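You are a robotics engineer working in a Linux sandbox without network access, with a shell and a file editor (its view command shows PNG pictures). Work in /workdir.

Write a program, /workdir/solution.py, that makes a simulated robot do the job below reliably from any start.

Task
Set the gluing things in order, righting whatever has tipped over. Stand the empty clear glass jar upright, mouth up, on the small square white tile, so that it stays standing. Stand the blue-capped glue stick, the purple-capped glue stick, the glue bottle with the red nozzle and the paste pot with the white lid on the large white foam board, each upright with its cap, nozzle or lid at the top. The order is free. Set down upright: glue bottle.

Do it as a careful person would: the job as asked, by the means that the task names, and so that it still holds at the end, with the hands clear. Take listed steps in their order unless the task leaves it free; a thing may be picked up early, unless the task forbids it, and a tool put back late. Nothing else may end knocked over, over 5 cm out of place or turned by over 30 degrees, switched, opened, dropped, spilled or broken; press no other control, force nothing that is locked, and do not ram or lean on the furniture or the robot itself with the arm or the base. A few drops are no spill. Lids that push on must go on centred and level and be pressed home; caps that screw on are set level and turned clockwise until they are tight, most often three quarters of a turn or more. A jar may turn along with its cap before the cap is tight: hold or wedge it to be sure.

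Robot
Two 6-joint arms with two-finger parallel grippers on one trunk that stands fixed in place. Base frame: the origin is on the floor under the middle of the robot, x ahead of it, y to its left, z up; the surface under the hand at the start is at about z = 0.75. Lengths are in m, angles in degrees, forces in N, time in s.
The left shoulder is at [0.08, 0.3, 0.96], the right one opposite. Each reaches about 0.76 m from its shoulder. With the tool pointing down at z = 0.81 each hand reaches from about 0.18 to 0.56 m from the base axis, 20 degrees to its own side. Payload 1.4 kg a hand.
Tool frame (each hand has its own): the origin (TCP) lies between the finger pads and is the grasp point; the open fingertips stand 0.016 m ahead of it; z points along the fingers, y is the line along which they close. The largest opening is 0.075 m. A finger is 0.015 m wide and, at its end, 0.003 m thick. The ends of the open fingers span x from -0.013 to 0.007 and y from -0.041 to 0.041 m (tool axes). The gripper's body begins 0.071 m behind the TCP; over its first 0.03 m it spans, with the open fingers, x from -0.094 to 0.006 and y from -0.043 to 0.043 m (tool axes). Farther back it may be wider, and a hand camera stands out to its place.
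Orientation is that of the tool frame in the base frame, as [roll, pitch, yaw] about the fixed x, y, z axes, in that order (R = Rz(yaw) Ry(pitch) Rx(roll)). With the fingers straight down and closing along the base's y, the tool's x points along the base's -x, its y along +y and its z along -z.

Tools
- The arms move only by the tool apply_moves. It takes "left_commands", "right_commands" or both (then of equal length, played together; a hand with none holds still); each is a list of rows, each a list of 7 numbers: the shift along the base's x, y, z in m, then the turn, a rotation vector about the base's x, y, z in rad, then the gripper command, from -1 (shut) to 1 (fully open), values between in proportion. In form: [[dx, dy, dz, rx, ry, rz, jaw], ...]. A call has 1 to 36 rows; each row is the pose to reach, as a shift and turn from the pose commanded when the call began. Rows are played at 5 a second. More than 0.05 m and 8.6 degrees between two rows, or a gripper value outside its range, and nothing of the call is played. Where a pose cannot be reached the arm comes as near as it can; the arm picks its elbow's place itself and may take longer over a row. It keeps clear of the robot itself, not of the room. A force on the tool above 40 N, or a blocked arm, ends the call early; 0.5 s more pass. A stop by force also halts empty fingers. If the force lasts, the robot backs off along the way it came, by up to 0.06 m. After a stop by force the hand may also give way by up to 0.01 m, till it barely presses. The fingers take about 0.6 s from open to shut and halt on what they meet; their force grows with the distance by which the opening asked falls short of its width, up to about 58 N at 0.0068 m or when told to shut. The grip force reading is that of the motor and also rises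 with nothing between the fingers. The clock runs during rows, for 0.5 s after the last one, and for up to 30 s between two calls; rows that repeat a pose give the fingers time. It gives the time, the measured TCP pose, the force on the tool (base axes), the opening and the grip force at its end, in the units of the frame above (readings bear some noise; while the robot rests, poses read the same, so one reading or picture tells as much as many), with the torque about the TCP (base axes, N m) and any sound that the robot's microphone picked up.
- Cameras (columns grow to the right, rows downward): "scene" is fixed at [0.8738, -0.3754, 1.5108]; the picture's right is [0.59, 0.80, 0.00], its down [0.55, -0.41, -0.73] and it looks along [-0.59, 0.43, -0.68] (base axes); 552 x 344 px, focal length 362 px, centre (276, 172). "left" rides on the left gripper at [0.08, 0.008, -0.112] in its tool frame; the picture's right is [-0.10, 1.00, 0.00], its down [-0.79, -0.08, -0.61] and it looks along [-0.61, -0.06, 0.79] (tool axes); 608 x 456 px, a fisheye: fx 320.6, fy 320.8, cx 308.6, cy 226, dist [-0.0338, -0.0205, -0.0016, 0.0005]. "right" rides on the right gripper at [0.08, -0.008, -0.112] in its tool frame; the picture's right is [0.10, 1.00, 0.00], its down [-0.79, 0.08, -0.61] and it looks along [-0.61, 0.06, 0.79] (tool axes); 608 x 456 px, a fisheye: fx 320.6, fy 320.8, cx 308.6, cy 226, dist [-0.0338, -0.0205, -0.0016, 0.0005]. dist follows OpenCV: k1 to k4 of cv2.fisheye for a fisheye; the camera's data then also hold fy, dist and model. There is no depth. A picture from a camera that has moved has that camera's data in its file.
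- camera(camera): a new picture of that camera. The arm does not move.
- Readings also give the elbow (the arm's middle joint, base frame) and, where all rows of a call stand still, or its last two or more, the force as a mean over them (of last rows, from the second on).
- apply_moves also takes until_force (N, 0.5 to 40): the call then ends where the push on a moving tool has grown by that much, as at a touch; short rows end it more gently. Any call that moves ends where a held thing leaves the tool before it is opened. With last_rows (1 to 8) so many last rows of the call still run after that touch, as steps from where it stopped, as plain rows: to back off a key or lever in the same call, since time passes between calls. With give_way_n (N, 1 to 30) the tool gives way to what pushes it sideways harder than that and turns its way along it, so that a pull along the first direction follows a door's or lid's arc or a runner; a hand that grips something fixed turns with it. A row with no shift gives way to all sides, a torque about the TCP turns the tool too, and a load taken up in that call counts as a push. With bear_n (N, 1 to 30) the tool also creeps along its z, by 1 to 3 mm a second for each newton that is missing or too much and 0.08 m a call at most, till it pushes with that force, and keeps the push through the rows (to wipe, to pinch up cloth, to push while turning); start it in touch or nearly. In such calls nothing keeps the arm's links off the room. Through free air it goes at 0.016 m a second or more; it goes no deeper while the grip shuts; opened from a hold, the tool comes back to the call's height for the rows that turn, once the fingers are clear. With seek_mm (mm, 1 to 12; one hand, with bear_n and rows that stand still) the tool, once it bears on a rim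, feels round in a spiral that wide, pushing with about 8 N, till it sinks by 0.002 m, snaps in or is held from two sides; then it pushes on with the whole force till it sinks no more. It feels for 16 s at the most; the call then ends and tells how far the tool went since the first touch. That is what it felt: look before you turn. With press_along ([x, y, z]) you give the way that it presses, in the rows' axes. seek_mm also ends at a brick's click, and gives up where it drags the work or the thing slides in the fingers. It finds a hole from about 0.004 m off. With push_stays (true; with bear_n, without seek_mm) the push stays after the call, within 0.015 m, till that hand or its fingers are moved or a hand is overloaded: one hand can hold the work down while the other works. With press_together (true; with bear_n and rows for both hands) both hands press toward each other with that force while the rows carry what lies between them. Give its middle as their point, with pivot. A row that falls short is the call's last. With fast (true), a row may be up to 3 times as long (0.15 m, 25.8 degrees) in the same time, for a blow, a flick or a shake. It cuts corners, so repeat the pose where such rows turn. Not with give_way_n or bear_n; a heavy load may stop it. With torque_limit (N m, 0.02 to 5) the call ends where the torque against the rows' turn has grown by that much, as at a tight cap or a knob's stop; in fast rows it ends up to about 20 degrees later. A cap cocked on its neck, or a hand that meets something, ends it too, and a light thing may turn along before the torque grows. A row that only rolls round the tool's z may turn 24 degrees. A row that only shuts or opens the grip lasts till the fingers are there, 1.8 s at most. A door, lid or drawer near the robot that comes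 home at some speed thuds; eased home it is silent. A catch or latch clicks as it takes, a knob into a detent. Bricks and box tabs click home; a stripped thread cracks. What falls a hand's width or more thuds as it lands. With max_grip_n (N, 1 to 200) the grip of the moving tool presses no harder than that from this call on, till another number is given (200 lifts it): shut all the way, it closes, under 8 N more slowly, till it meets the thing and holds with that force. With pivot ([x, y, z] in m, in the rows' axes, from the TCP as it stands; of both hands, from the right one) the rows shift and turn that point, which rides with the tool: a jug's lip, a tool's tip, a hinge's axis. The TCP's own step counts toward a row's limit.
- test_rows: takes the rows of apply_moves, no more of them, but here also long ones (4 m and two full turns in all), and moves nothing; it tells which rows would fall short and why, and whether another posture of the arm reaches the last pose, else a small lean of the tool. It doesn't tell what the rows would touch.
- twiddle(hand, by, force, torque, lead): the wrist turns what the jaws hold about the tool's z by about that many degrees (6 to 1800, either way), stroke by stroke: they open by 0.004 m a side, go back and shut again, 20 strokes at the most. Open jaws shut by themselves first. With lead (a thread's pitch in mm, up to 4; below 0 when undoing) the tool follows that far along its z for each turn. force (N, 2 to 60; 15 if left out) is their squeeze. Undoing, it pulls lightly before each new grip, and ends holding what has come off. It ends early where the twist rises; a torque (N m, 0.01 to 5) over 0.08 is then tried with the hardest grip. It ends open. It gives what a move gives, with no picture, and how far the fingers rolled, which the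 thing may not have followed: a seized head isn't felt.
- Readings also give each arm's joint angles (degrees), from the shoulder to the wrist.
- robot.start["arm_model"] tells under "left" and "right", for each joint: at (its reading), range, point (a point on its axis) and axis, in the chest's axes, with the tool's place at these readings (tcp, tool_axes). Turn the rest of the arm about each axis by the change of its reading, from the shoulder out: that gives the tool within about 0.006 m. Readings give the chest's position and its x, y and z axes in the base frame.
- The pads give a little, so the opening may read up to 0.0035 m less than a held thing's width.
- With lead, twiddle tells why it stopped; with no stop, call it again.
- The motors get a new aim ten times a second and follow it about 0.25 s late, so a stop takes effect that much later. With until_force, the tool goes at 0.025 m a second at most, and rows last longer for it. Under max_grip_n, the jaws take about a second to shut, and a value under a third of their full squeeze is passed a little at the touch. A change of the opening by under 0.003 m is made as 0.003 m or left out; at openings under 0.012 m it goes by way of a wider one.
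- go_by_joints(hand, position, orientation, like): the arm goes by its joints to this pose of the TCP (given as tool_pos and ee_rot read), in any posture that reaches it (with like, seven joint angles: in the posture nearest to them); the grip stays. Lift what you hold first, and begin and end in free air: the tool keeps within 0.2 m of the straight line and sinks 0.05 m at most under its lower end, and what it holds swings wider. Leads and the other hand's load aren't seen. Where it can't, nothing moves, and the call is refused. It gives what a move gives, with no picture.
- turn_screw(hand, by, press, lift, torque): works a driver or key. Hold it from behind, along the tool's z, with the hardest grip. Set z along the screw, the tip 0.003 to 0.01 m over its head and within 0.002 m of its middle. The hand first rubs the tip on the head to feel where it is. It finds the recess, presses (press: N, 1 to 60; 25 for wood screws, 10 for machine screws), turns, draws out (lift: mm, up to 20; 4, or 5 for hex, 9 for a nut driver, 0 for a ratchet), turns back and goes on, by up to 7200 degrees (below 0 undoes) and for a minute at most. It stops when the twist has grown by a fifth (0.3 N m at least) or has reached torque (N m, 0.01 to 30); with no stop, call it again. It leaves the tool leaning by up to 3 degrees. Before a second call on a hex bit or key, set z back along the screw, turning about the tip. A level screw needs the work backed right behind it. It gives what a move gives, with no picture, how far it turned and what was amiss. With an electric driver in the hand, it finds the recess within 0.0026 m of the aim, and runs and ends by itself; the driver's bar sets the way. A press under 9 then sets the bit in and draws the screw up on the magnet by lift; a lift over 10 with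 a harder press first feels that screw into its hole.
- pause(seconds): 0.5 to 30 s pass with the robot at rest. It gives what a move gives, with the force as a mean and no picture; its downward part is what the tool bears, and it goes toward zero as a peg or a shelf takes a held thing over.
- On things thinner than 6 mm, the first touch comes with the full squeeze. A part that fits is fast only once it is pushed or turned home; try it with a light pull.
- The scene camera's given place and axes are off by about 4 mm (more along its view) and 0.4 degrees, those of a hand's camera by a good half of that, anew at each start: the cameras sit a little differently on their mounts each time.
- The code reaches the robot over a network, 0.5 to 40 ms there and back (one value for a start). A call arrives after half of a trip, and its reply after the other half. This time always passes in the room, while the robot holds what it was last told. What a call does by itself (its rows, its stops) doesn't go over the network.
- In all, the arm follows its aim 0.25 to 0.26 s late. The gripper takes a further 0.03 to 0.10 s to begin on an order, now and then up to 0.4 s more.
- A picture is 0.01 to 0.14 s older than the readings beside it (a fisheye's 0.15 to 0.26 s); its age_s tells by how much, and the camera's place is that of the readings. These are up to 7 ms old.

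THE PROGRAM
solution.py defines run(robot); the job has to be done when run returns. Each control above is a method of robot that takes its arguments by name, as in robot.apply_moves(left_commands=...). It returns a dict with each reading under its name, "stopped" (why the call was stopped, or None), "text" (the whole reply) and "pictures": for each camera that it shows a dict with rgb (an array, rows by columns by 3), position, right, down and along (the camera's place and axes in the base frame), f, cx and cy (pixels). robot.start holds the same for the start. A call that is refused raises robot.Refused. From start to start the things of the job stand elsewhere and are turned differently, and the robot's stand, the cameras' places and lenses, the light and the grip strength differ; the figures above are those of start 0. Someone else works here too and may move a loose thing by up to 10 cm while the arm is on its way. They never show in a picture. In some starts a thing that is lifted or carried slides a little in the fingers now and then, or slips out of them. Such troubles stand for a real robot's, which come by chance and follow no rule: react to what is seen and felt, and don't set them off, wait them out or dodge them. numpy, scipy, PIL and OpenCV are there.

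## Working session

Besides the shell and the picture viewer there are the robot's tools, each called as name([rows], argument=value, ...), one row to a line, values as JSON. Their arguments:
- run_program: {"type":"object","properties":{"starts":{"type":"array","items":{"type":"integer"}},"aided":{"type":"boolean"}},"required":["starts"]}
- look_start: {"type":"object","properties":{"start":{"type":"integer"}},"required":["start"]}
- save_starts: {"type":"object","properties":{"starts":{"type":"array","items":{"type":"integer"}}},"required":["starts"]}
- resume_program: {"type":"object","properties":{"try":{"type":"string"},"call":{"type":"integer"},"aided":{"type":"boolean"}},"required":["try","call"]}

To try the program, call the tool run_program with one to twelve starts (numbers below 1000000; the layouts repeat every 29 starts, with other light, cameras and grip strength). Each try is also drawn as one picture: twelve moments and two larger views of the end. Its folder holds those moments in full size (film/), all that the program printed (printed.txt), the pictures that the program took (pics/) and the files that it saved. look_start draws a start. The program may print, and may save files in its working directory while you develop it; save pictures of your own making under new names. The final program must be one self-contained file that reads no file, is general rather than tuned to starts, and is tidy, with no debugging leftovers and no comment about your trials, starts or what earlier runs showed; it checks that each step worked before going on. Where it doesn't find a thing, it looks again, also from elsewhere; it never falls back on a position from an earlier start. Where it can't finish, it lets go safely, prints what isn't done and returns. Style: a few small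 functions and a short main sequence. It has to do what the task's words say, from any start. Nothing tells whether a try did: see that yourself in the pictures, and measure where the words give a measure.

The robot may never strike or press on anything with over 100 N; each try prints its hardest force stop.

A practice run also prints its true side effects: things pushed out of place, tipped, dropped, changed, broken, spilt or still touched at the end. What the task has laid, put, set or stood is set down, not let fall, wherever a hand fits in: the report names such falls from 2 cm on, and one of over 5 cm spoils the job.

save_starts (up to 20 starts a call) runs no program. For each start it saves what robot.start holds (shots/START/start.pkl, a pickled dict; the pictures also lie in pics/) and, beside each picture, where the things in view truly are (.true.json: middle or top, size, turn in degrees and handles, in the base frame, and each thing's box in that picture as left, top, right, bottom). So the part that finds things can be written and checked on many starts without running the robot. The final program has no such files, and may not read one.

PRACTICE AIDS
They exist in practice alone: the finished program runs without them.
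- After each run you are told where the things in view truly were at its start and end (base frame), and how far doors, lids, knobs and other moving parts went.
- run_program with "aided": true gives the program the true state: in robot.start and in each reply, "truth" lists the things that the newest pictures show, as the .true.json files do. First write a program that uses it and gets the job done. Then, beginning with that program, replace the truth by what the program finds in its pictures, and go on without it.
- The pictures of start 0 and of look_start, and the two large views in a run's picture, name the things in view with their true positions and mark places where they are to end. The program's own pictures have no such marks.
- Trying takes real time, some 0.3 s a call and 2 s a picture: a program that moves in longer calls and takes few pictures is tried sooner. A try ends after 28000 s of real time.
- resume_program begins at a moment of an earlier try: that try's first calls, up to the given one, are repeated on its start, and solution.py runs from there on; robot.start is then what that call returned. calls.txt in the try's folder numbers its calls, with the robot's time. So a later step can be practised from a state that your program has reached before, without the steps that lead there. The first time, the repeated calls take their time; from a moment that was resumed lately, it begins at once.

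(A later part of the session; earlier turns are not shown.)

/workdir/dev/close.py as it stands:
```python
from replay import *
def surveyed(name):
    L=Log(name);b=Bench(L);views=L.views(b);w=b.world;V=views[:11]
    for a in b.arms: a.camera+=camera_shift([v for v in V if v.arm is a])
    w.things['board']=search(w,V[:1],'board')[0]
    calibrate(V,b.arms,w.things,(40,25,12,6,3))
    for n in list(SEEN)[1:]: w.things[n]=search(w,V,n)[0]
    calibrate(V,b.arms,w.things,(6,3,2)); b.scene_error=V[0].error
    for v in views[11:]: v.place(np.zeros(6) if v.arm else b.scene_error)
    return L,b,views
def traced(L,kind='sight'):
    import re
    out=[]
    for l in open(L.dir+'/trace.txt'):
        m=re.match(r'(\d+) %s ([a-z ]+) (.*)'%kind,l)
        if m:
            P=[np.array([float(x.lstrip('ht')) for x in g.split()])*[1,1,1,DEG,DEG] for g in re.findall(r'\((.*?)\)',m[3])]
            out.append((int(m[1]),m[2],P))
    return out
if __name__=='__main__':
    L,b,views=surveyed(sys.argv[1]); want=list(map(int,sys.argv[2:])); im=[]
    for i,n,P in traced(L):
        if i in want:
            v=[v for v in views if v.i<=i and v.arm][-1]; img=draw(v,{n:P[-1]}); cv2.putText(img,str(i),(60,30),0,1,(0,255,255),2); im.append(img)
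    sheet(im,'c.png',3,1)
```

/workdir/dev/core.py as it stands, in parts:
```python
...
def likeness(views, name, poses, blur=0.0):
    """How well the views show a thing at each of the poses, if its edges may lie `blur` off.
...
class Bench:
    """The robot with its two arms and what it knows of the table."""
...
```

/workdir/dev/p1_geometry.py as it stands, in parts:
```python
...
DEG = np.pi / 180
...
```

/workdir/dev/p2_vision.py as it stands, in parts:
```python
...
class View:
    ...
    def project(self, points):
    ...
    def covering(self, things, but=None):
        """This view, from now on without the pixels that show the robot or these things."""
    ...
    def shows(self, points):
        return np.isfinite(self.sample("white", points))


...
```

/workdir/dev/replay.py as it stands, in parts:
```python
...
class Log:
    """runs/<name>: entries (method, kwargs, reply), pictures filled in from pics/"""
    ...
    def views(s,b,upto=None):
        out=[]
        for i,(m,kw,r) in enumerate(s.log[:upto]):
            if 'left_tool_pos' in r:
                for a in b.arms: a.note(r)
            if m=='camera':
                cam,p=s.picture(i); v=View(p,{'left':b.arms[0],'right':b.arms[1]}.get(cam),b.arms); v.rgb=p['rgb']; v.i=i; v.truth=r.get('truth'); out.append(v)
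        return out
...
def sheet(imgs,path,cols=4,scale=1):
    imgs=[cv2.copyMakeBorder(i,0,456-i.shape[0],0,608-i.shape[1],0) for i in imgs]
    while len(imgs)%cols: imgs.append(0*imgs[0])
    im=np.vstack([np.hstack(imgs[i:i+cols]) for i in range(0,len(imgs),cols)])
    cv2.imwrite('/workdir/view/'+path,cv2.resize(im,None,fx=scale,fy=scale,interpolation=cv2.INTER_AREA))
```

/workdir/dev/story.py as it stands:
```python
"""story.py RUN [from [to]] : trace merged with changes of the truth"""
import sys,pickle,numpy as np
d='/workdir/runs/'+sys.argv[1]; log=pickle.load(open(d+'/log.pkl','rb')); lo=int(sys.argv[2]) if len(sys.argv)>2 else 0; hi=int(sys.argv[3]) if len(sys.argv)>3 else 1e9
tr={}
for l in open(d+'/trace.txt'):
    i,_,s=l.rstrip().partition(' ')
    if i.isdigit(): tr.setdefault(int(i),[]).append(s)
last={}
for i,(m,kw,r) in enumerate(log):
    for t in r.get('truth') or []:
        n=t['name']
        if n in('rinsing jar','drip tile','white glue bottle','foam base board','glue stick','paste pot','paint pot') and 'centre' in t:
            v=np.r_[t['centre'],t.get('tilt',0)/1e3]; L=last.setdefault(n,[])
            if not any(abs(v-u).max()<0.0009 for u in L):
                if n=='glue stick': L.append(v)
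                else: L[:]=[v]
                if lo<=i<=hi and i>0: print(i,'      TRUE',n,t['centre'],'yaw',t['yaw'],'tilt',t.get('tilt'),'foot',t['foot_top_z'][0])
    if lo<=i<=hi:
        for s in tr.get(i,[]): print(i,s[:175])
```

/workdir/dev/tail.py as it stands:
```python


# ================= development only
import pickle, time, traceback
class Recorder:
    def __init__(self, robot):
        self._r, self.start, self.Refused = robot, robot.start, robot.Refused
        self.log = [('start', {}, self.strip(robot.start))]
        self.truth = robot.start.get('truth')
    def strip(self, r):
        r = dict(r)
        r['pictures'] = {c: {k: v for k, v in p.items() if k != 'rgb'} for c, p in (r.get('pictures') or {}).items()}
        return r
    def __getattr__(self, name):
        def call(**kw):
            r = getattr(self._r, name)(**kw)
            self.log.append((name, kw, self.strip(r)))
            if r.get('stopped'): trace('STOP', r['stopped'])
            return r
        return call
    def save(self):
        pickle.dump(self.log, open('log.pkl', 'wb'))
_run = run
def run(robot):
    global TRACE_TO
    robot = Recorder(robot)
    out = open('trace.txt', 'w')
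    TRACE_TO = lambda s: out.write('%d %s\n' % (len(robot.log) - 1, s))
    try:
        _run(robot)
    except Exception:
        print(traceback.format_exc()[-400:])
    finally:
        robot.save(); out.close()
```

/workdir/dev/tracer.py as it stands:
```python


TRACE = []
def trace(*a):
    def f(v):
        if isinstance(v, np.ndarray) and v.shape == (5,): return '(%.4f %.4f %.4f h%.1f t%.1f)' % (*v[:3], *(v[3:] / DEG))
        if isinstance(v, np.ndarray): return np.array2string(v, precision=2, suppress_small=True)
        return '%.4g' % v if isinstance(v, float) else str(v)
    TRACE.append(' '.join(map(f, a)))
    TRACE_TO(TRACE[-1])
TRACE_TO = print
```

```bash
cd /workdir/dev; for s in 1 3; do python story.py 010_start$s 0 75 | grep -v review | cut -c1-150 | head -16; done; python story.py 010_start5 170 | grep -vE "settle|lower" | cut -c1-150
```

```text
6 find board (0.4290 -0.1116 0.7500 h-0.3 t-0.0) 0.5567
45 find bottle (0.5498 0.0849 0.7500 h192.5 t0.0) 0.3048
45 find blue stick (0.5742 -0.1480 0.7500 h-17.6 t-0.0) 0.3407
45 find purple stick (0.5911 -0.0575 0.7500 h-16.1 t-0.0) 0.2905
45 find tile (0.4017 0.2115 0.7500 h-20.1 t0.0) 0.3983
45 find paste pot (0.4305 0.0920 0.7500 h-0.8 t0.0) 0.3202
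45 find paint pot (0.4638 0.3178 0.7500 h8.6 t-0.0) 0.3672
45 find jar (0.5338 0.3198 0.7830 h-3.9 t90.0) 0.1614
45 plan blue stick right 1.507 (0.5691 -0.1447 0.7930 h45.0 t150.0) (0.4540 -0.1808 0.7980 h-15.0 t150.0)
51 sight blue stick (0.5691 -0.1447 0.7500 h45.0 t-0.0) (0.5713 -0.1447 0.7496 h45.0 t-0.0) [0.12] [171.49]
51 TROUBLE the blue stick is no longer where it was
71 find bottle (0.5458 0.0875 0.7500 h95.7 t-0.0) 0.4344
71 find blue stick (0.5694 -0.1428 0.7500 h-2.8 t-0.0) 0.2587
71 find purple stick (0.5898 -0.0561 0.7500 h5.0 t0.0) 0.2926
71 find paste pot (0.4243 0.0909 0.7500 h5.4 t-0.0) 0.3931
71 find jar (0.5326 0.3158 0.7830 h360.6 t90.0) 0.2669
6 find board (0.3857 -0.2336 0.7500 h-0.2 t0.0) 0.6012
45 find bottle (0.4661 -0.0696 0.7500 h6.6 t0.0) 0.5378
45 find blue stick (0.5206 -0.2814 0.7500 h-12.9 t-0.0) 0.3705
45 find purple stick (0.5411 -0.1917 0.7500 h-2.6 t-0.0) 0.4684
45 find tile (0.4407 0.0889 0.7500 h46.3 t0.0) 0.5684
45 find paste pot (0.3830 -0.0393 0.7500 h-8.0 t0.0) 0.5544
45 find paint pot (0.4247 0.1791 0.7500 h8.2 t0.0) 0.5123
45 find jar (0.4912 0.1783 0.7830 h1.3 t90.0) 0.3937
45 plan blue stick right 1.473 (0.5212 -0.2827 0.7930 h45.0 t155.0) (0.4049 -0.3163 0.7980 h60.0 t155.0)
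50 sight blue stick (0.5212 -0.2827 0.7500 h45.0 t-0.0) (0.5200 -0.2816 0.7492 h45.0 t-0.0) [0.05] [166.7]
50 TROUBLE the blue stick is no longer where it was
70 find bottle (0.4677 -0.0719 0.7500 h0.3 t-0.0) 0.5034
70 find blue stick (0.5214 -0.2832 0.7500 h0.9 t-0.0) 0.3993
70 find purple stick (0.5424 -0.1934 0.7500 h5.8 t0.0) 0.4851
70 find paste pot (0.3849 -0.0406 0.7500 h-1.4 t0.0) 0.5655
70 find jar (0.5802 0.1773 0.7830 h178.5 t90.0) 0.4631
170       TRUE white glue bottle [0.498, -0.083, 0.838] yaw 17.0 tilt 0 foot 0.75
170 grip bottle 0.0288
171       TRUE white glue bottle [0.489, -0.077, 0.855] yaw 17.0 tilt 3 foot 0.766
173 sight bottle (0.4871 -0.0741 0.7701 h-74.2 t2.0) (0.4866 -0.0705 0.7703 h-74.2 t2.8) [0.32] [265.33]
174       TRUE white glue bottle [0.349, -0.035, 0.864] yaw 16.0 tilt 2 foot 0.775
175       TRUE white glue bottle [0.347, -0.036, 0.868] yaw 16.0 tilt 2 foot 0.779
176       TRUE white glue bottle [0.347, -0.038, 0.868] yaw 16.0 tilt 1 foot 0.779
177       TRUE white glue bottle [0.347, -0.038, 0.868] yaw 16.0 tilt 2 foot 0.779
178       TRUE white glue bottle [0.348, -0.039, 0.869] yaw 16.0 tilt 1 foot 0.781
182 sight bottle (0.3472 -0.0416 0.7845 h-74.9 t0.0) (0.3480 -0.0432 0.7848 h-74.9 t-0.8) [0.35] [258.42]
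183       TRUE white glue bottle [0.349, -0.039, 0.853] yaw 16.0 tilt 1 foot 0.765
184       TRUE white glue bottle [0.348, -0.039, 0.85] yaw 16.0 tilt 1 foot 0.762
185       TRUE white glue bottle [0.348, -0.039, 0.845] yaw 16.0 tilt 1 foot 0.757
186       TRUE white glue bottle [0.349, -0.04, 0.843] yaw 16.0 tilt 1 foot 0.755
187       TRUE white glue bottle [0.35, -0.041, 0.843] yaw 16.0 tilt 1 foot 0.755
188       TRUE white glue bottle [0.351, -0.041, 0.843] yaw 16.0 tilt 1 foot 0.755
189       TRUE white glue bottle [0.349, -0.042, 0.842] yaw 16.0 tilt 0 foot 0.755
192 sight bottle (0.3469 -0.0422 0.7550 h-75.0 t0.0) (0.3473 -0.0451 0.7566 h-75.0 t-0.0) [0.39] [240.65]
192 plan jar left 16.38 (0.6872 0.1128 0.7862 h-41.7 t130.0) (0.4838 -0.0370 0.7862 h-75.0 t130.0)
193       TRUE rinsing jar [0.685, -0.004, 0.783] yaw -16.0 tilt 90 foot 0.737
197 sight jar (0.6751 0.1236 0.7830 h-41.7 t90.0) (0.6698 0.1230 0.7811 h-43.7 t90.0) [0.02] [281.39]
197 TROUBLE the jar is no longer where it was
221 review board (0.2976 -0.0907 0.7500 h135.4 t-0.0) 0.4957
221 review bottle (0.3427 -0.0385 0.7550 h-77.0 t0.0) 0.3013
221 find bottle (0.3428 -0.0384 0.7550 h148.1 t0.0) 0.3034
221 review blue stick (0.2673 -0.1731 0.7550 h-45.0 t0.0) 0.4032
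221 find blue stick (0.2663 -0.1749 0.7500 h0.7 t-0.0) 0.4446
221 review purple stick (0.3171 -0.1188 0.7550 h45.3 t0.0) 0.2844
221 find purple stick (0.3169 -0.1190 0.7550 h0.0 t0.0) 0.2823
221 review tile (0.5474 0.1271 0.7500 h-3.3 t0.0) 0.5086
221 review paste pot (0.2626 -0.0607 0.7550 h-61.3 t-0.0) 0.3082
221 find paste pot (0.2617 -0.0613 0.7550 h-2.1 t-0.0) 0.294
221 review paint pot (0.6285 0.1714 0.7500 h32.7 t-0.0) 0.4366
221 review jar (0.6414 0.1506 0.7830 h317.4 t90.0) -0.01902
221 find jar (0.6896 0.0402 0.7830 h255.5 t90.0) 0.3148
221 plan jar left 3389 (0.6772 -0.0082 0.7830 h-104.5 t220.0) (0.5451 0.1269 0.8060 h15.0 t130.0)
228 sight jar (0.6896 0.0402 0.7830 h-104.5 t90.0) (0.6900 0.0348 0.7821 h-105.6 t90.0) [0.49] [438.33]
229 TROUBLE the hand fell short of its pose
253 review board (0.2979 -0.0907 0.7500 h135.2 t-0.0) 0.4778
253 review bottle (0.3441 -0.0400 0.7550 h152.8 t0.0) 0.3269
253 find bottle (0.3439 -0.0407 0.7550 h153.7 t0.0) 0.3148
253 review blue stick (0.2668 -0.1765 0.7500 h7.4 t0.0) 0.444
253 find blue stick (0.2680 -0.1711 0.7550 h8.3 t0.0) 0.4043
253 review purple stick (0.3186 -0.1228 0.7550 h-2.4 t0.0) 0.3468
253 find purple stick (0.3196 -0.1243 0.7550 h8.6 t0.0) 0.349
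253 review tile (0.5472 0.1267 0.7500 h-2.6 t0.0) 0.494
253 review paste pot (0.2628 -0.0673 0.7550 h-2.6 t-0.0) 0.195
253 find paste pot (0.3100 -0.0122 0.7760 h54.7 t90.0) 0.1989
275 find paste pot (0.2643 -0.0681 0.7550 h8.8 t0.0) 0.1887
297 find paste pot (0.2645 -0.0697 0.7550 h-1.4 t-0.0) 0.2098
```

```bash
cd /workdir/dev; python story.py 010_start0 40 125 | cut -c1-130 | grep -v sight | awk '{printf "%s | ", $0} /plan|grip/{print ""}' | sed 's/  */ /g; s/TRUE glue stick//g; s/yaw [-0-9.]*//g'
```

```text
45 find bottle (0.4998 -0.0067 0.7500 h3.8 t-0.0) 0.4428 | 45 find blue stick (0.5314 -0.2305 0.7500 h-10.2 t-0.0) 0.5209 | 45 find purple stick (0.5501 -0.1403 0.7500 h-6.1 t-0.0) 0.5578 | 45 find tile (0.3423 0.1806 0.7500 h9.9 t0.0) 0.7362 | 45 find paste pot (0.3895 0.0088 0.7500 h-5.9 t0.0) 0.5914 | 45 find paint pot (0.4267 0.2311 0.7500 h1.2 t0.0) 0.5615 | 45 find jar (0.4935 0.2319 0.7830 h361.9 t90.0) 0.4248 | 45 plan blue stick right 1.479 (0.5316 -0.2303 0.7930 h60.0 t155.0) (0.4164 -0.2660 0.7980 h60.0 t155.0) | 
51 settle 1.597 | 52 settle 1.597 | 53 settle 1.269 | 56 settle 3.639 | 57 settle 4.248 | 58 settle 2.867 | 59 settle 1.013 | 61 settle 3.43 | 62 settle 3.019 | 63 settle 2.056 | 64 settle 1.033 | 65  [0.528, -0.234, 0.791]  tilt 1 foot 0.762 | 65 grip blue stick 0.0194 | 
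66  [0.529, -0.235, 0.817]  tilt 1 foot 0.788 | 69  [0.415, -0.271, 0.833]  tilt 1 foot 0.804 | 69 settle 7.199 | 70  [0.412, -0.272, 0.832]  tilt 1 foot 0.802 | 70 settle 4.19 | 71  [0.412, -0.272, 0.829]  tilt 0 foot 0.799 | 71 settle 0.9958 | 72  [0.412, -0.272, 0.828]  tilt 0 foot 0.799 | 75  [0.411, -0.272, 0.828]  tilt 0 foot 0.799 | 76  [0.411, -0.272, 0.805]  tilt 0 foot 0.776 | 77  [0.41, -0.272, 0.8]  tilt 1 foot 0.771 | 77 lower [-1.92 -0.18 2.46] | 78  [0.414, -0.272, 0.796]  tilt 1 foot 0.767 | 78 lower [ 1.48 0.12 -1.3 ] | 79 lower [ 1.88 0.43 -2.1 ] | 80 lower [ 2.19 -0.07 -2.49] | 81  [0.415, -0.272, 0.796]  tilt 0 foot 0.767 | 84 plan purple stick right 1.573 (0.5506 -0.1401 0.7930 h15.0 t160.0) (0.4158 -0.1960 0.7980 h75.0 t160.0) | 
90 settle 2.04 | 91 settle 2.234 | 92 settle 1.211 | 95 settle 0.6847 | 97 settle 3.92 | 98 settle 1.863 | 99 settle 2.716 | 100 settle 7.205 | 101 settle 0.7537 | 102  [0.55, -0.147, 0.791]  tilt 0 foot 0.762 | 102 grip purple stick 0.0194 | 
103  [0.549, -0.147, 0.817]  tilt 1 foot 0.787 | 106  [0.47, -0.172, 0.823]  tilt 1 foot 0.794 | 107  [0.413, -0.203, 0.834]  tilt 1 foot 0.804 | 107 settle 4.048 | 108  [0.412, -0.205, 0.831]  tilt 1 foot 0.802 | 108 settle 1.301 | 113  [0.413, -0.205, 0.811]  tilt 0 foot 0.782 | 114  [0.414, -0.205, 0.809]  tilt 0 foot 0.78 | 114 lower [1.12 0.14 8.67] | 115  [0.414, -0.205, 0.806]  tilt 0 foot 0.777 | 115 lower [0.73 0.34 5.18] | 116  [0.413, -0.205, 0.802]  tilt 0 foot 0.773 | 116 lower [0.25 0.15 1.78] | 117  [0.413, -0.205, 0.799]  tilt 0 foot 0.77 | 117 lower [ 0.06 -0.05 -1.41] | 118  [0.412, -0.205, 0.796]  tilt 1 foot 0.767 | 118 lower [-0.63 -0.15 -4.72] | 119  [0.413, -0.205, 0.796]  tilt 0 foot 0.767 | 119 lower [-0.12 -0.55 -4.81] | 120 lower [ 0.18 0.06 -5. ] | 124 plan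 paste pot left 3.274 (0.3899 0.0095 0.7780 h-15.0 t145.0) (0.3459 -0.2016 0.7830 h-30.0 t145.0) | 
```

```bash
cd /workdir/dev; cat > t4.py <<'E'
from close import *
im=[]
for run,i0,n in(('010_start1',51,'blue stick'),('010_start3',50,'blue stick')):
    L=Log(run);b=Bench(L);views=L.views(b,i0+1)
    for v in(views[-1],views[7]):
        im+=[v.rgb[:,:,::-1].copy(),(np.dstack([v.maps[5],v.maps[6],v.maps[3]]).clip(0,1)*255+v.maps[4][...,None]*[200,0,200]).clip(0,255).astype(np.uint8)]
sheet(im,'c.png',4,0.8)
E
python t4.py
```

```text
(no output)
```

View /workdir/view/c.png

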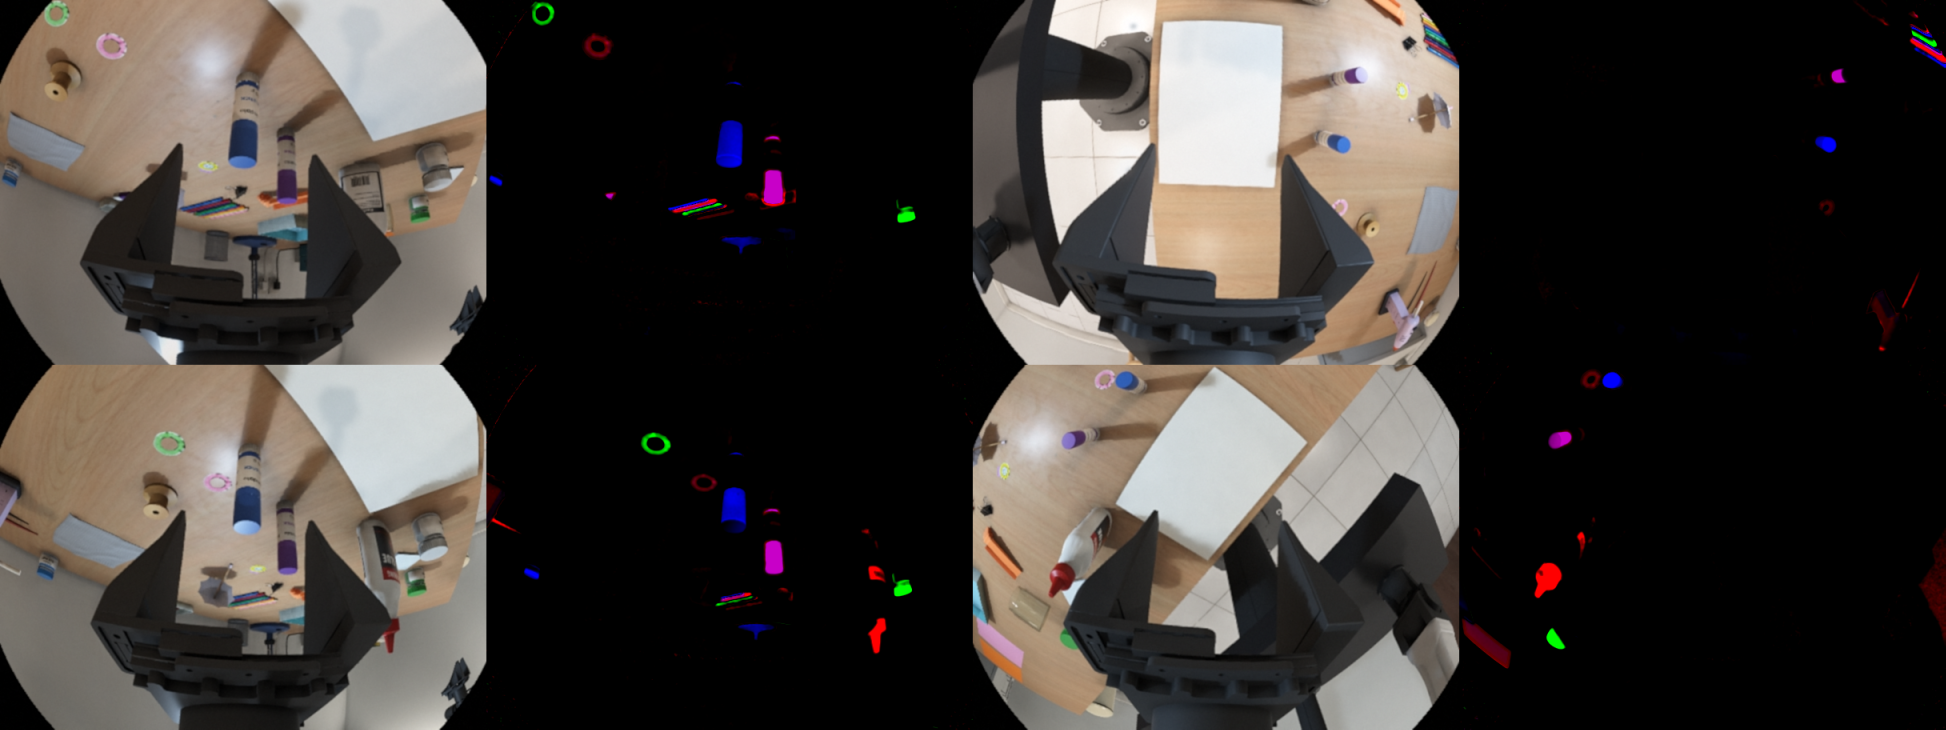

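```bash
cd /workdir/dev; cat > t5.py <<'E'
from close import *
np.set_printoptions(precision=2,suppress=True,linewidth=200)
L,b,views=surveyed('010_start1'); V=views[:11]; w=b.world
for a in b.arms: print(a.offsets/DEG,a.camera*1e3)
for v in V: print(v.error[:3]*1e3,v.error[3:]/DEG,[round(float(likeness([v.covering(w.things,but=n)],n,p[None])[0][0]),2) for n,p in w.things.items()])
print({n:round(float(likeness([v.covering(w.things,but=n) for v in V],n,p[None])[0][0]),2) for n,p in w.things.items()})
L,b,views=surveyed('010_start0'); c=np.array([0.344,-0.2,0.78]); im=[]
for v in views[-30:]:
    q=v.project(c).astype(int)
    if 70<q[0]<v.rgb.shape[1]-70 and 60<q[1]<v.rgb.shape[0]-60 and v.covering({}).shows(c[None])[0]:
        sl=(slice(q[1]-60,q[1]+60),slice(q[0]-70,q[0]+70))
        im.append(np.vstack([v.rgb[sl][:,:,::-1]]+[np.repeat((v.maps[k][sl].clip(0,1.3)*190).astype(np.uint8)[...,None],3,2) for k in(0,1)]))
cv2.imwrite('/workdir/view/c.png',cv2.resize(np.hstack(im[:7]),None,fx=2,fy=2))
E
python t5.py
```

```text
[ 1.27  2.15 -1.83  6.21 -0.47  2.85] [  82.2     8.33 -110.73]
[-0.71 -0.05  0.33  1.69  2.35  1.45] [  78.81   -7.67 -109.4 ]
[-7.92  4.35  3.15] [0.44 0.69 0.36] [0.6, 0.52, 0.35, 0.43, 0.67, 0.37, 0.5, 0.38]
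[0.26 1.16 0.13] [ 0.28 -0.08  0.24] [0.68, 0.3, 0.42, 0.0, 0.55, 0.33, 0.0, 0.0]
[-0.29 -0.39 -0.37] [ 0.16 -0.05 -0.13] [0.6, 0.39, 0.12, 0.53, 0.53, 0.29, 0.0, 0.0]
[-0.    1.13 -0.7 ] [0.26 0.22 0.28] [0.57, 0.01, 0.34, 0.45, 0.62, 0.3, 0.5, 0.22]
[ 0.67 -0.68 -0.09] [ 0.02 -0.15 -0.06] [0.67, 0.2, 0.0, 0.0, 0.52, 0.36, 0.28, 0.42]
[ 0.83 -0.87  0.41] [-0.21 -0.17 -0.01] [0.0, 0.01, 0.0, 0.0, 0.68, 0.35, 0.63, 0.15]
[-0.14 -0.19  0.3 ] [ 0.07 -0.05 -0.03] [0.57, 0.06, 0.0, 0.2, 0.57, 0.05, 0.22, 0.0]
[-0.18 -0.41 -0.58] [-0.14  0.04  0.04] [0.61, 0.0, 0.21, 0.19, 0.0, 0.0, 0.0, 0.0]
[-0.81 -0.18 -0.09] [-0.08  0.12 -0.01] [0.59, 0.47, 0.15, 0.22, 0.0, 0.01, 0.42, 0.27]
[-0.08  0.53  0.48] [ 0.25 -0.1   0.15] [0.56, 0.06, 0.15, 0.23, 0.6, 0.34, 0.45, 0.2]
[ 0.05 -0.27 -0.3 ] [-0.09 -0.04  0.  ] [0.66, 0.0, 0.18, 0.0, 0.0, 0.0, 0.0, 0.0]
{'board': 0.63, 'bottle': 0.44, 'blue stick': 0.33, 'purple stick': 0.4, 'tile': 0.68, 'paste pot': 0.39, 'paint pot': 0.57, 'jar': 0.28}
```

View /workdir/view/c.png

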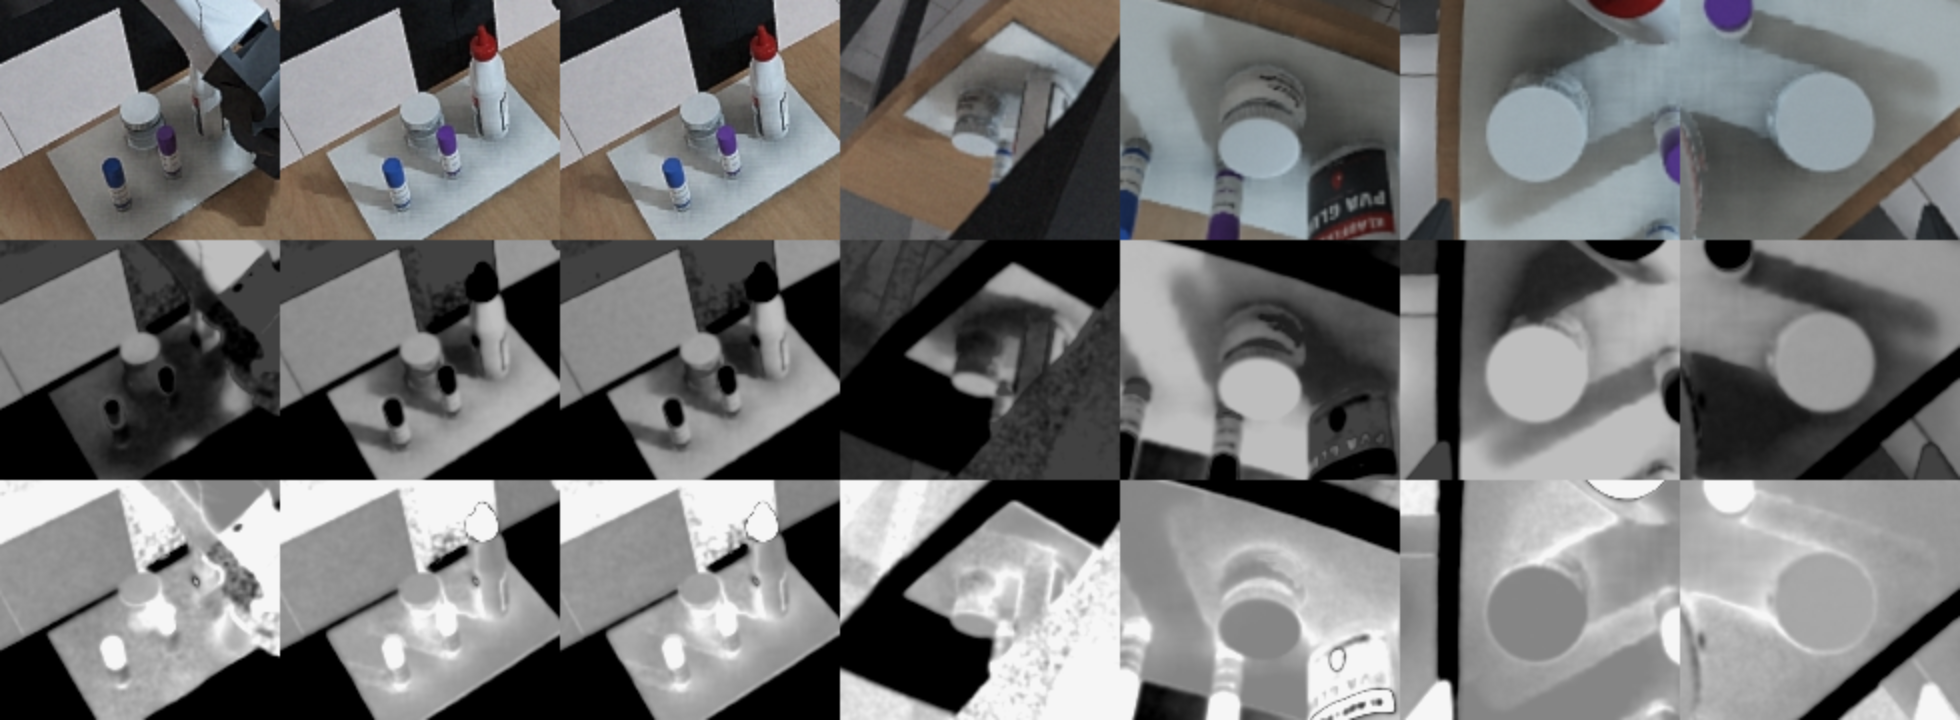

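```bash
cd /workdir/dev; python fric.py 010_start0 right 9 48 | cut -c1-110
```

```text
38 18 err [-0.28  0.33 -0.67  0.54  0.36 -0.58] moved [ -4.3 -10.6   4.9  -2.5 -16.8 -56.9] F [-1.6  0.8 -1.8]
41 22 err [-0.26  0.55 -0.67  0.38  0.4   0.35] moved [-4.8 11.4 -5.6  6.1 15.1 63.5] F [-3.7 -0.1 -2.7]
42 21 err [-0.24  0.42 -0.31  0.02  0.64  0.06] moved [-10.2  25.3 -23.2   2.7 -31.9  41.7] F [-1.   0.8  0. ]
45 36 err [-0.06  0.43 -0.53  0.42  0.18 -0.3 ] moved [ -44.4  -22.    12.9  -10.6    9.7 -119.3] F [-0.9  3.9
46 36 err [ 0.31  0.47 -0.15  0.01  0.08 -0.32] moved [ 53.7  34.7 -11.8 -13.1 -10.7 -35.9] F [-5.1 -0.8 -0.7]
51 8 err [ 0.26  0.8   0.2  -0.25 -0.39  0.27] moved [ 2.1  4.2  1.4 -6.5  0.6  1.9] F [-1.1 -0.5  0.9]
52 2 err [ 0.24  0.41  0.7  -0.7  -0.21  0.48] moved [0. 0. 0. 0. 0. 0.] F [-1.3 -0.3  0.8]
53 2 err [ 0.29  0.07  0.53 -0.43 -0.09  0.37] moved [-0.1 -0.1  0.7 -0.7 -0.1  0.3] F [ 2.   0.4 -0.2]
56 7 err [ 0.31  0.67 -0.29 -0.58 -0.26  0.28] moved [ 1.6  4.9 -0.1 -4.9  0.6  1.7] F [-5.1 -1.2  0.7]
57 2 err [ 0.29 -0.27  0.51 -0.67  0.1  -0.18] moved [ 0.1  0.  -0.9  0.1 -0.2 -0.1] F [ 0.9 -0.1  0.2]
58 2 err [ 0.17 -0.43  0.09 -0.05 -0.18 -0.14] moved [ 0.  -0.1  1.1 -0.7  0.1  0. ] F [ 4.3 -0.5 -0.5]
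59 2 err [ 0.04 -0.68  0.35 -0.47 -0.12 -0.03] moved [-0.1  0.  -0.8  1.   0.1  0. ] F [-1.4  0.3 -1.4]
62 2 err [ 0.31  0.76 -0.43 -0.19  0.03  0.3 ] moved [ 0.3  0.1 -0.3 -0.5 -0.1  0.3] F [-5.7 -1.   1.6]
63 2 err [ 0.24  0.5  -0.03  0.02 -0.08 -0.09] moved [ 0.   0.7 -0.6  0.1  0.   0. ] F [-6.1 -1.1  0.9]
64 2 err [ 0.08 -0.36  0.54 -0.05 -0.1  -0.27] moved [-0.1 -0.1  0.1  0.2  0.  -0.1] F [ 4.9  0.4 -0.8]
65 5 err [ 0.   -0.37 -0.24  0.24  0.17 -0.08] moved [ 0.1  0.   0.8 -0.3  0.2 -0.2] F [2.5 0.  0.2]
66 6 err [ 0.09 -1.03 -0.65  0.38 -0.05 -0.  ] moved [ 0.  -2.1 -2.6  4.9  0.2  0. ] F [-1.7 -0.2 -2. ]
69 13 err [-0.21 -0.64  0.17  0.47  0.3  -0.2 ] moved [ -4.5 -24.9  36.5 -11.1  -1.4  -4.6] F [ 3.9  0.7 -1.3]
70 2 err [-0.15  0.26  0.44 -0.35 -0.21 -0.2 ] moved [-0.2  0.1  0.2  0.4  0.2 -0.2] F [-0.3  1.5  0.8]
71 2 err [-0.05  0.52  0.25 -0.26 -0.21 -0.24] moved [ 0.1  0.3  0.4 -0.6  0.   0. ] F [-1.3  0.6  1.7]
76 7 err [-0.09  0.5   0.16 -0.1  -0.34 -0.12] moved [-0.1  3.1  2.  -5.1  0.   0. ] F [-0.4 -0.4  2.3]
77 2 err [-0.06  0.23  0.02 -0.8  -0.41 -0.03] moved [ 0.   0.9  0.  -0.2  0.   0. ] F [-3.   0.6  0.3]
78 2 err [ 0.13  0.31  0.54 -0.39 -0.48  0.12] moved [ 0.1  0.6  0.2 -1.6  0.   0. ] F [-0.4 -0.1  1.7]
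79 2 err [ 0.11  0.74  0.77 -0.89 -0.48  0.28] moved [ 0.   0.1  0.1 -0.3  0.   0. ] F [ 1.1 -0.4  2.9]
80 2 err [-0.02  1.03  1.01 -0.97 -0.55  0.01] moved [-0.1  0.   0.1 -0.3  0.1  0.2] F [0.3 0.3 5.6]
81 5 err [-0.05  1.21  0.95 -0.94 -0.57 -0.08] moved [ 0.  -0.1  0.   0.  -0.1  0. ] F [ 0.1 -0.1  0.5]
82 13 err [-0.3  -0.5  -0.78  0.79  0.49 -0.65] moved [ -4.8 -10.7  -2.9  16.3  -1.   -4.7] F [ 0.6  1.2 -1.5]
85 19 err [ 0.33  0.78 -0.5   0.25 -0.24  0.25] moved [ 21.8  28.6 -45.4   7.8  23.   63.7] F [-1.3 -0.5  0. ]
90 8 err [ 0.21  0.86 -0.58 -0.44 -0.12  0.14] moved [ 0.1  6.2 -2.4 -3.3 -0.1  0.3] F [-7.3 -1.8  1.1]
91 2 err [ 0.04  0.84 -0.   -0.18 -0.21 -0.42] moved [-0.3  0.2 -0.1 -0.7  0.   0. ] F [0.1 0.4 1.4]
92 2 err [ 0.19  0.76 -0.04  0.32 -0.09 -0.44] moved [ 0.3 -0.1  0.3 -0.1  0.1 -0.1] F [1.7 0.3 1.2]
95 7 err [-0.09  0.95 -0.82 -0.16  0.35 -0.26] moved [-0.2  5.9 -3.  -2.7 -0.2 -0.3] F [-6.4 -2.5  0.8]
98 2 err [-0.24  0.61 -0.39 -0.29  0.42 -0.23] moved [-0.1  1.1 -1.1  0.1  0.  -0.1] F [-6.9 -3.3  0.5]
99 2 err [-0.26 -0.35  0.53 -0.37  0.24 -0.02] moved [-0.1  0.  -0.2 -0.1 -0.2  0. ] F [3.2 1.8 0.2]
100 2 err [-0.04 -0.57 -0.33  0.09 -0.19  0.13] moved [-0.2 -0.1  1.4 -0.5  0.4  0.1] F [ 4.1  1.1 -1.2]
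101 2 err [ 0.13 -0.8   0.   -0.19  0.13  0.12] moved [ 0.1  0.  -1.1  0.8 -0.2  0. ] F [ 8.2  2.8 -1.8]
102 5 err [ 0.15 -0.58 -0.35  0.14  0.03  0.14] moved [ 0.  -0.2  0.4 -0.4  0.   0. ] F [ 0.3 -0.6 -0.6]
103 6 err [ 0.14 -1.13 -0.51  0.24 -0.18  0.09] moved [ 0.1 -1.6 -3.2  5.4  0.1  0. ] F [ 1.1 -0.2 -3. ]
106 20 err [-0.14 -0.87  0.15 -0.1   0.34 -0.23] moved [ -1.2 -19.3  32.9 -12.5 -11.1 -30.3] F [ 5.8  1.7 -1. 
```

```bash
cd /workdir/dev && wc -l *.py && cat build.sh
```

```text
  1036 all.py
    24 carve.py
    19 carve2.py
    25 close.py
    27 colour.py
    38 common.py
  1047 core.py
    24 errmodel.py
    21 fric.py
    13 fric2.py
    28 kin.py
    25 lay.py
    10 look.py
    84 mock.py
   294 p1_geometry.py
   238 p2_vision.py
   212 p3_plan.py
    97 p4_find.py
   195 p5_job.py
    45 posefit.py
    34 replay.py
    57 selfcal.py
    24 shapes.py
    19 story.py
    12 t1.py
    19 t2.py
    14 t3.py
     7 t4.py
    13 t5.py
    34 tail.py
    33 tcal.py
    11 tfind.py
    21 tjar.py
    30 tlens.py
    29 tmaps.py
    24 tmodel.py
    19 tmodel2.py
    26 tper.py
    30 tplan.py
    11 tracer.py
     8 tsearch.py
    29 tsight.py
    22 ttips.py
    14 tzoom.py
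  4042 total
#!/bin/bash
# build.sh [dev|final]  -> core.py (all parts + trace) and solution.py
cd /workdir/dev
cat p1_geometry.py p2_vision.py p3_plan.py p4_*.py p5_*.py > all.py
cat all.py tracer.py > core.py
if [ "$1" = dev ]; then cat core.py tail.py > ../solution.py; elif [ "$1" = final ]; then grep -v '^ *trace(' all.py > ../solution.py; fi
```

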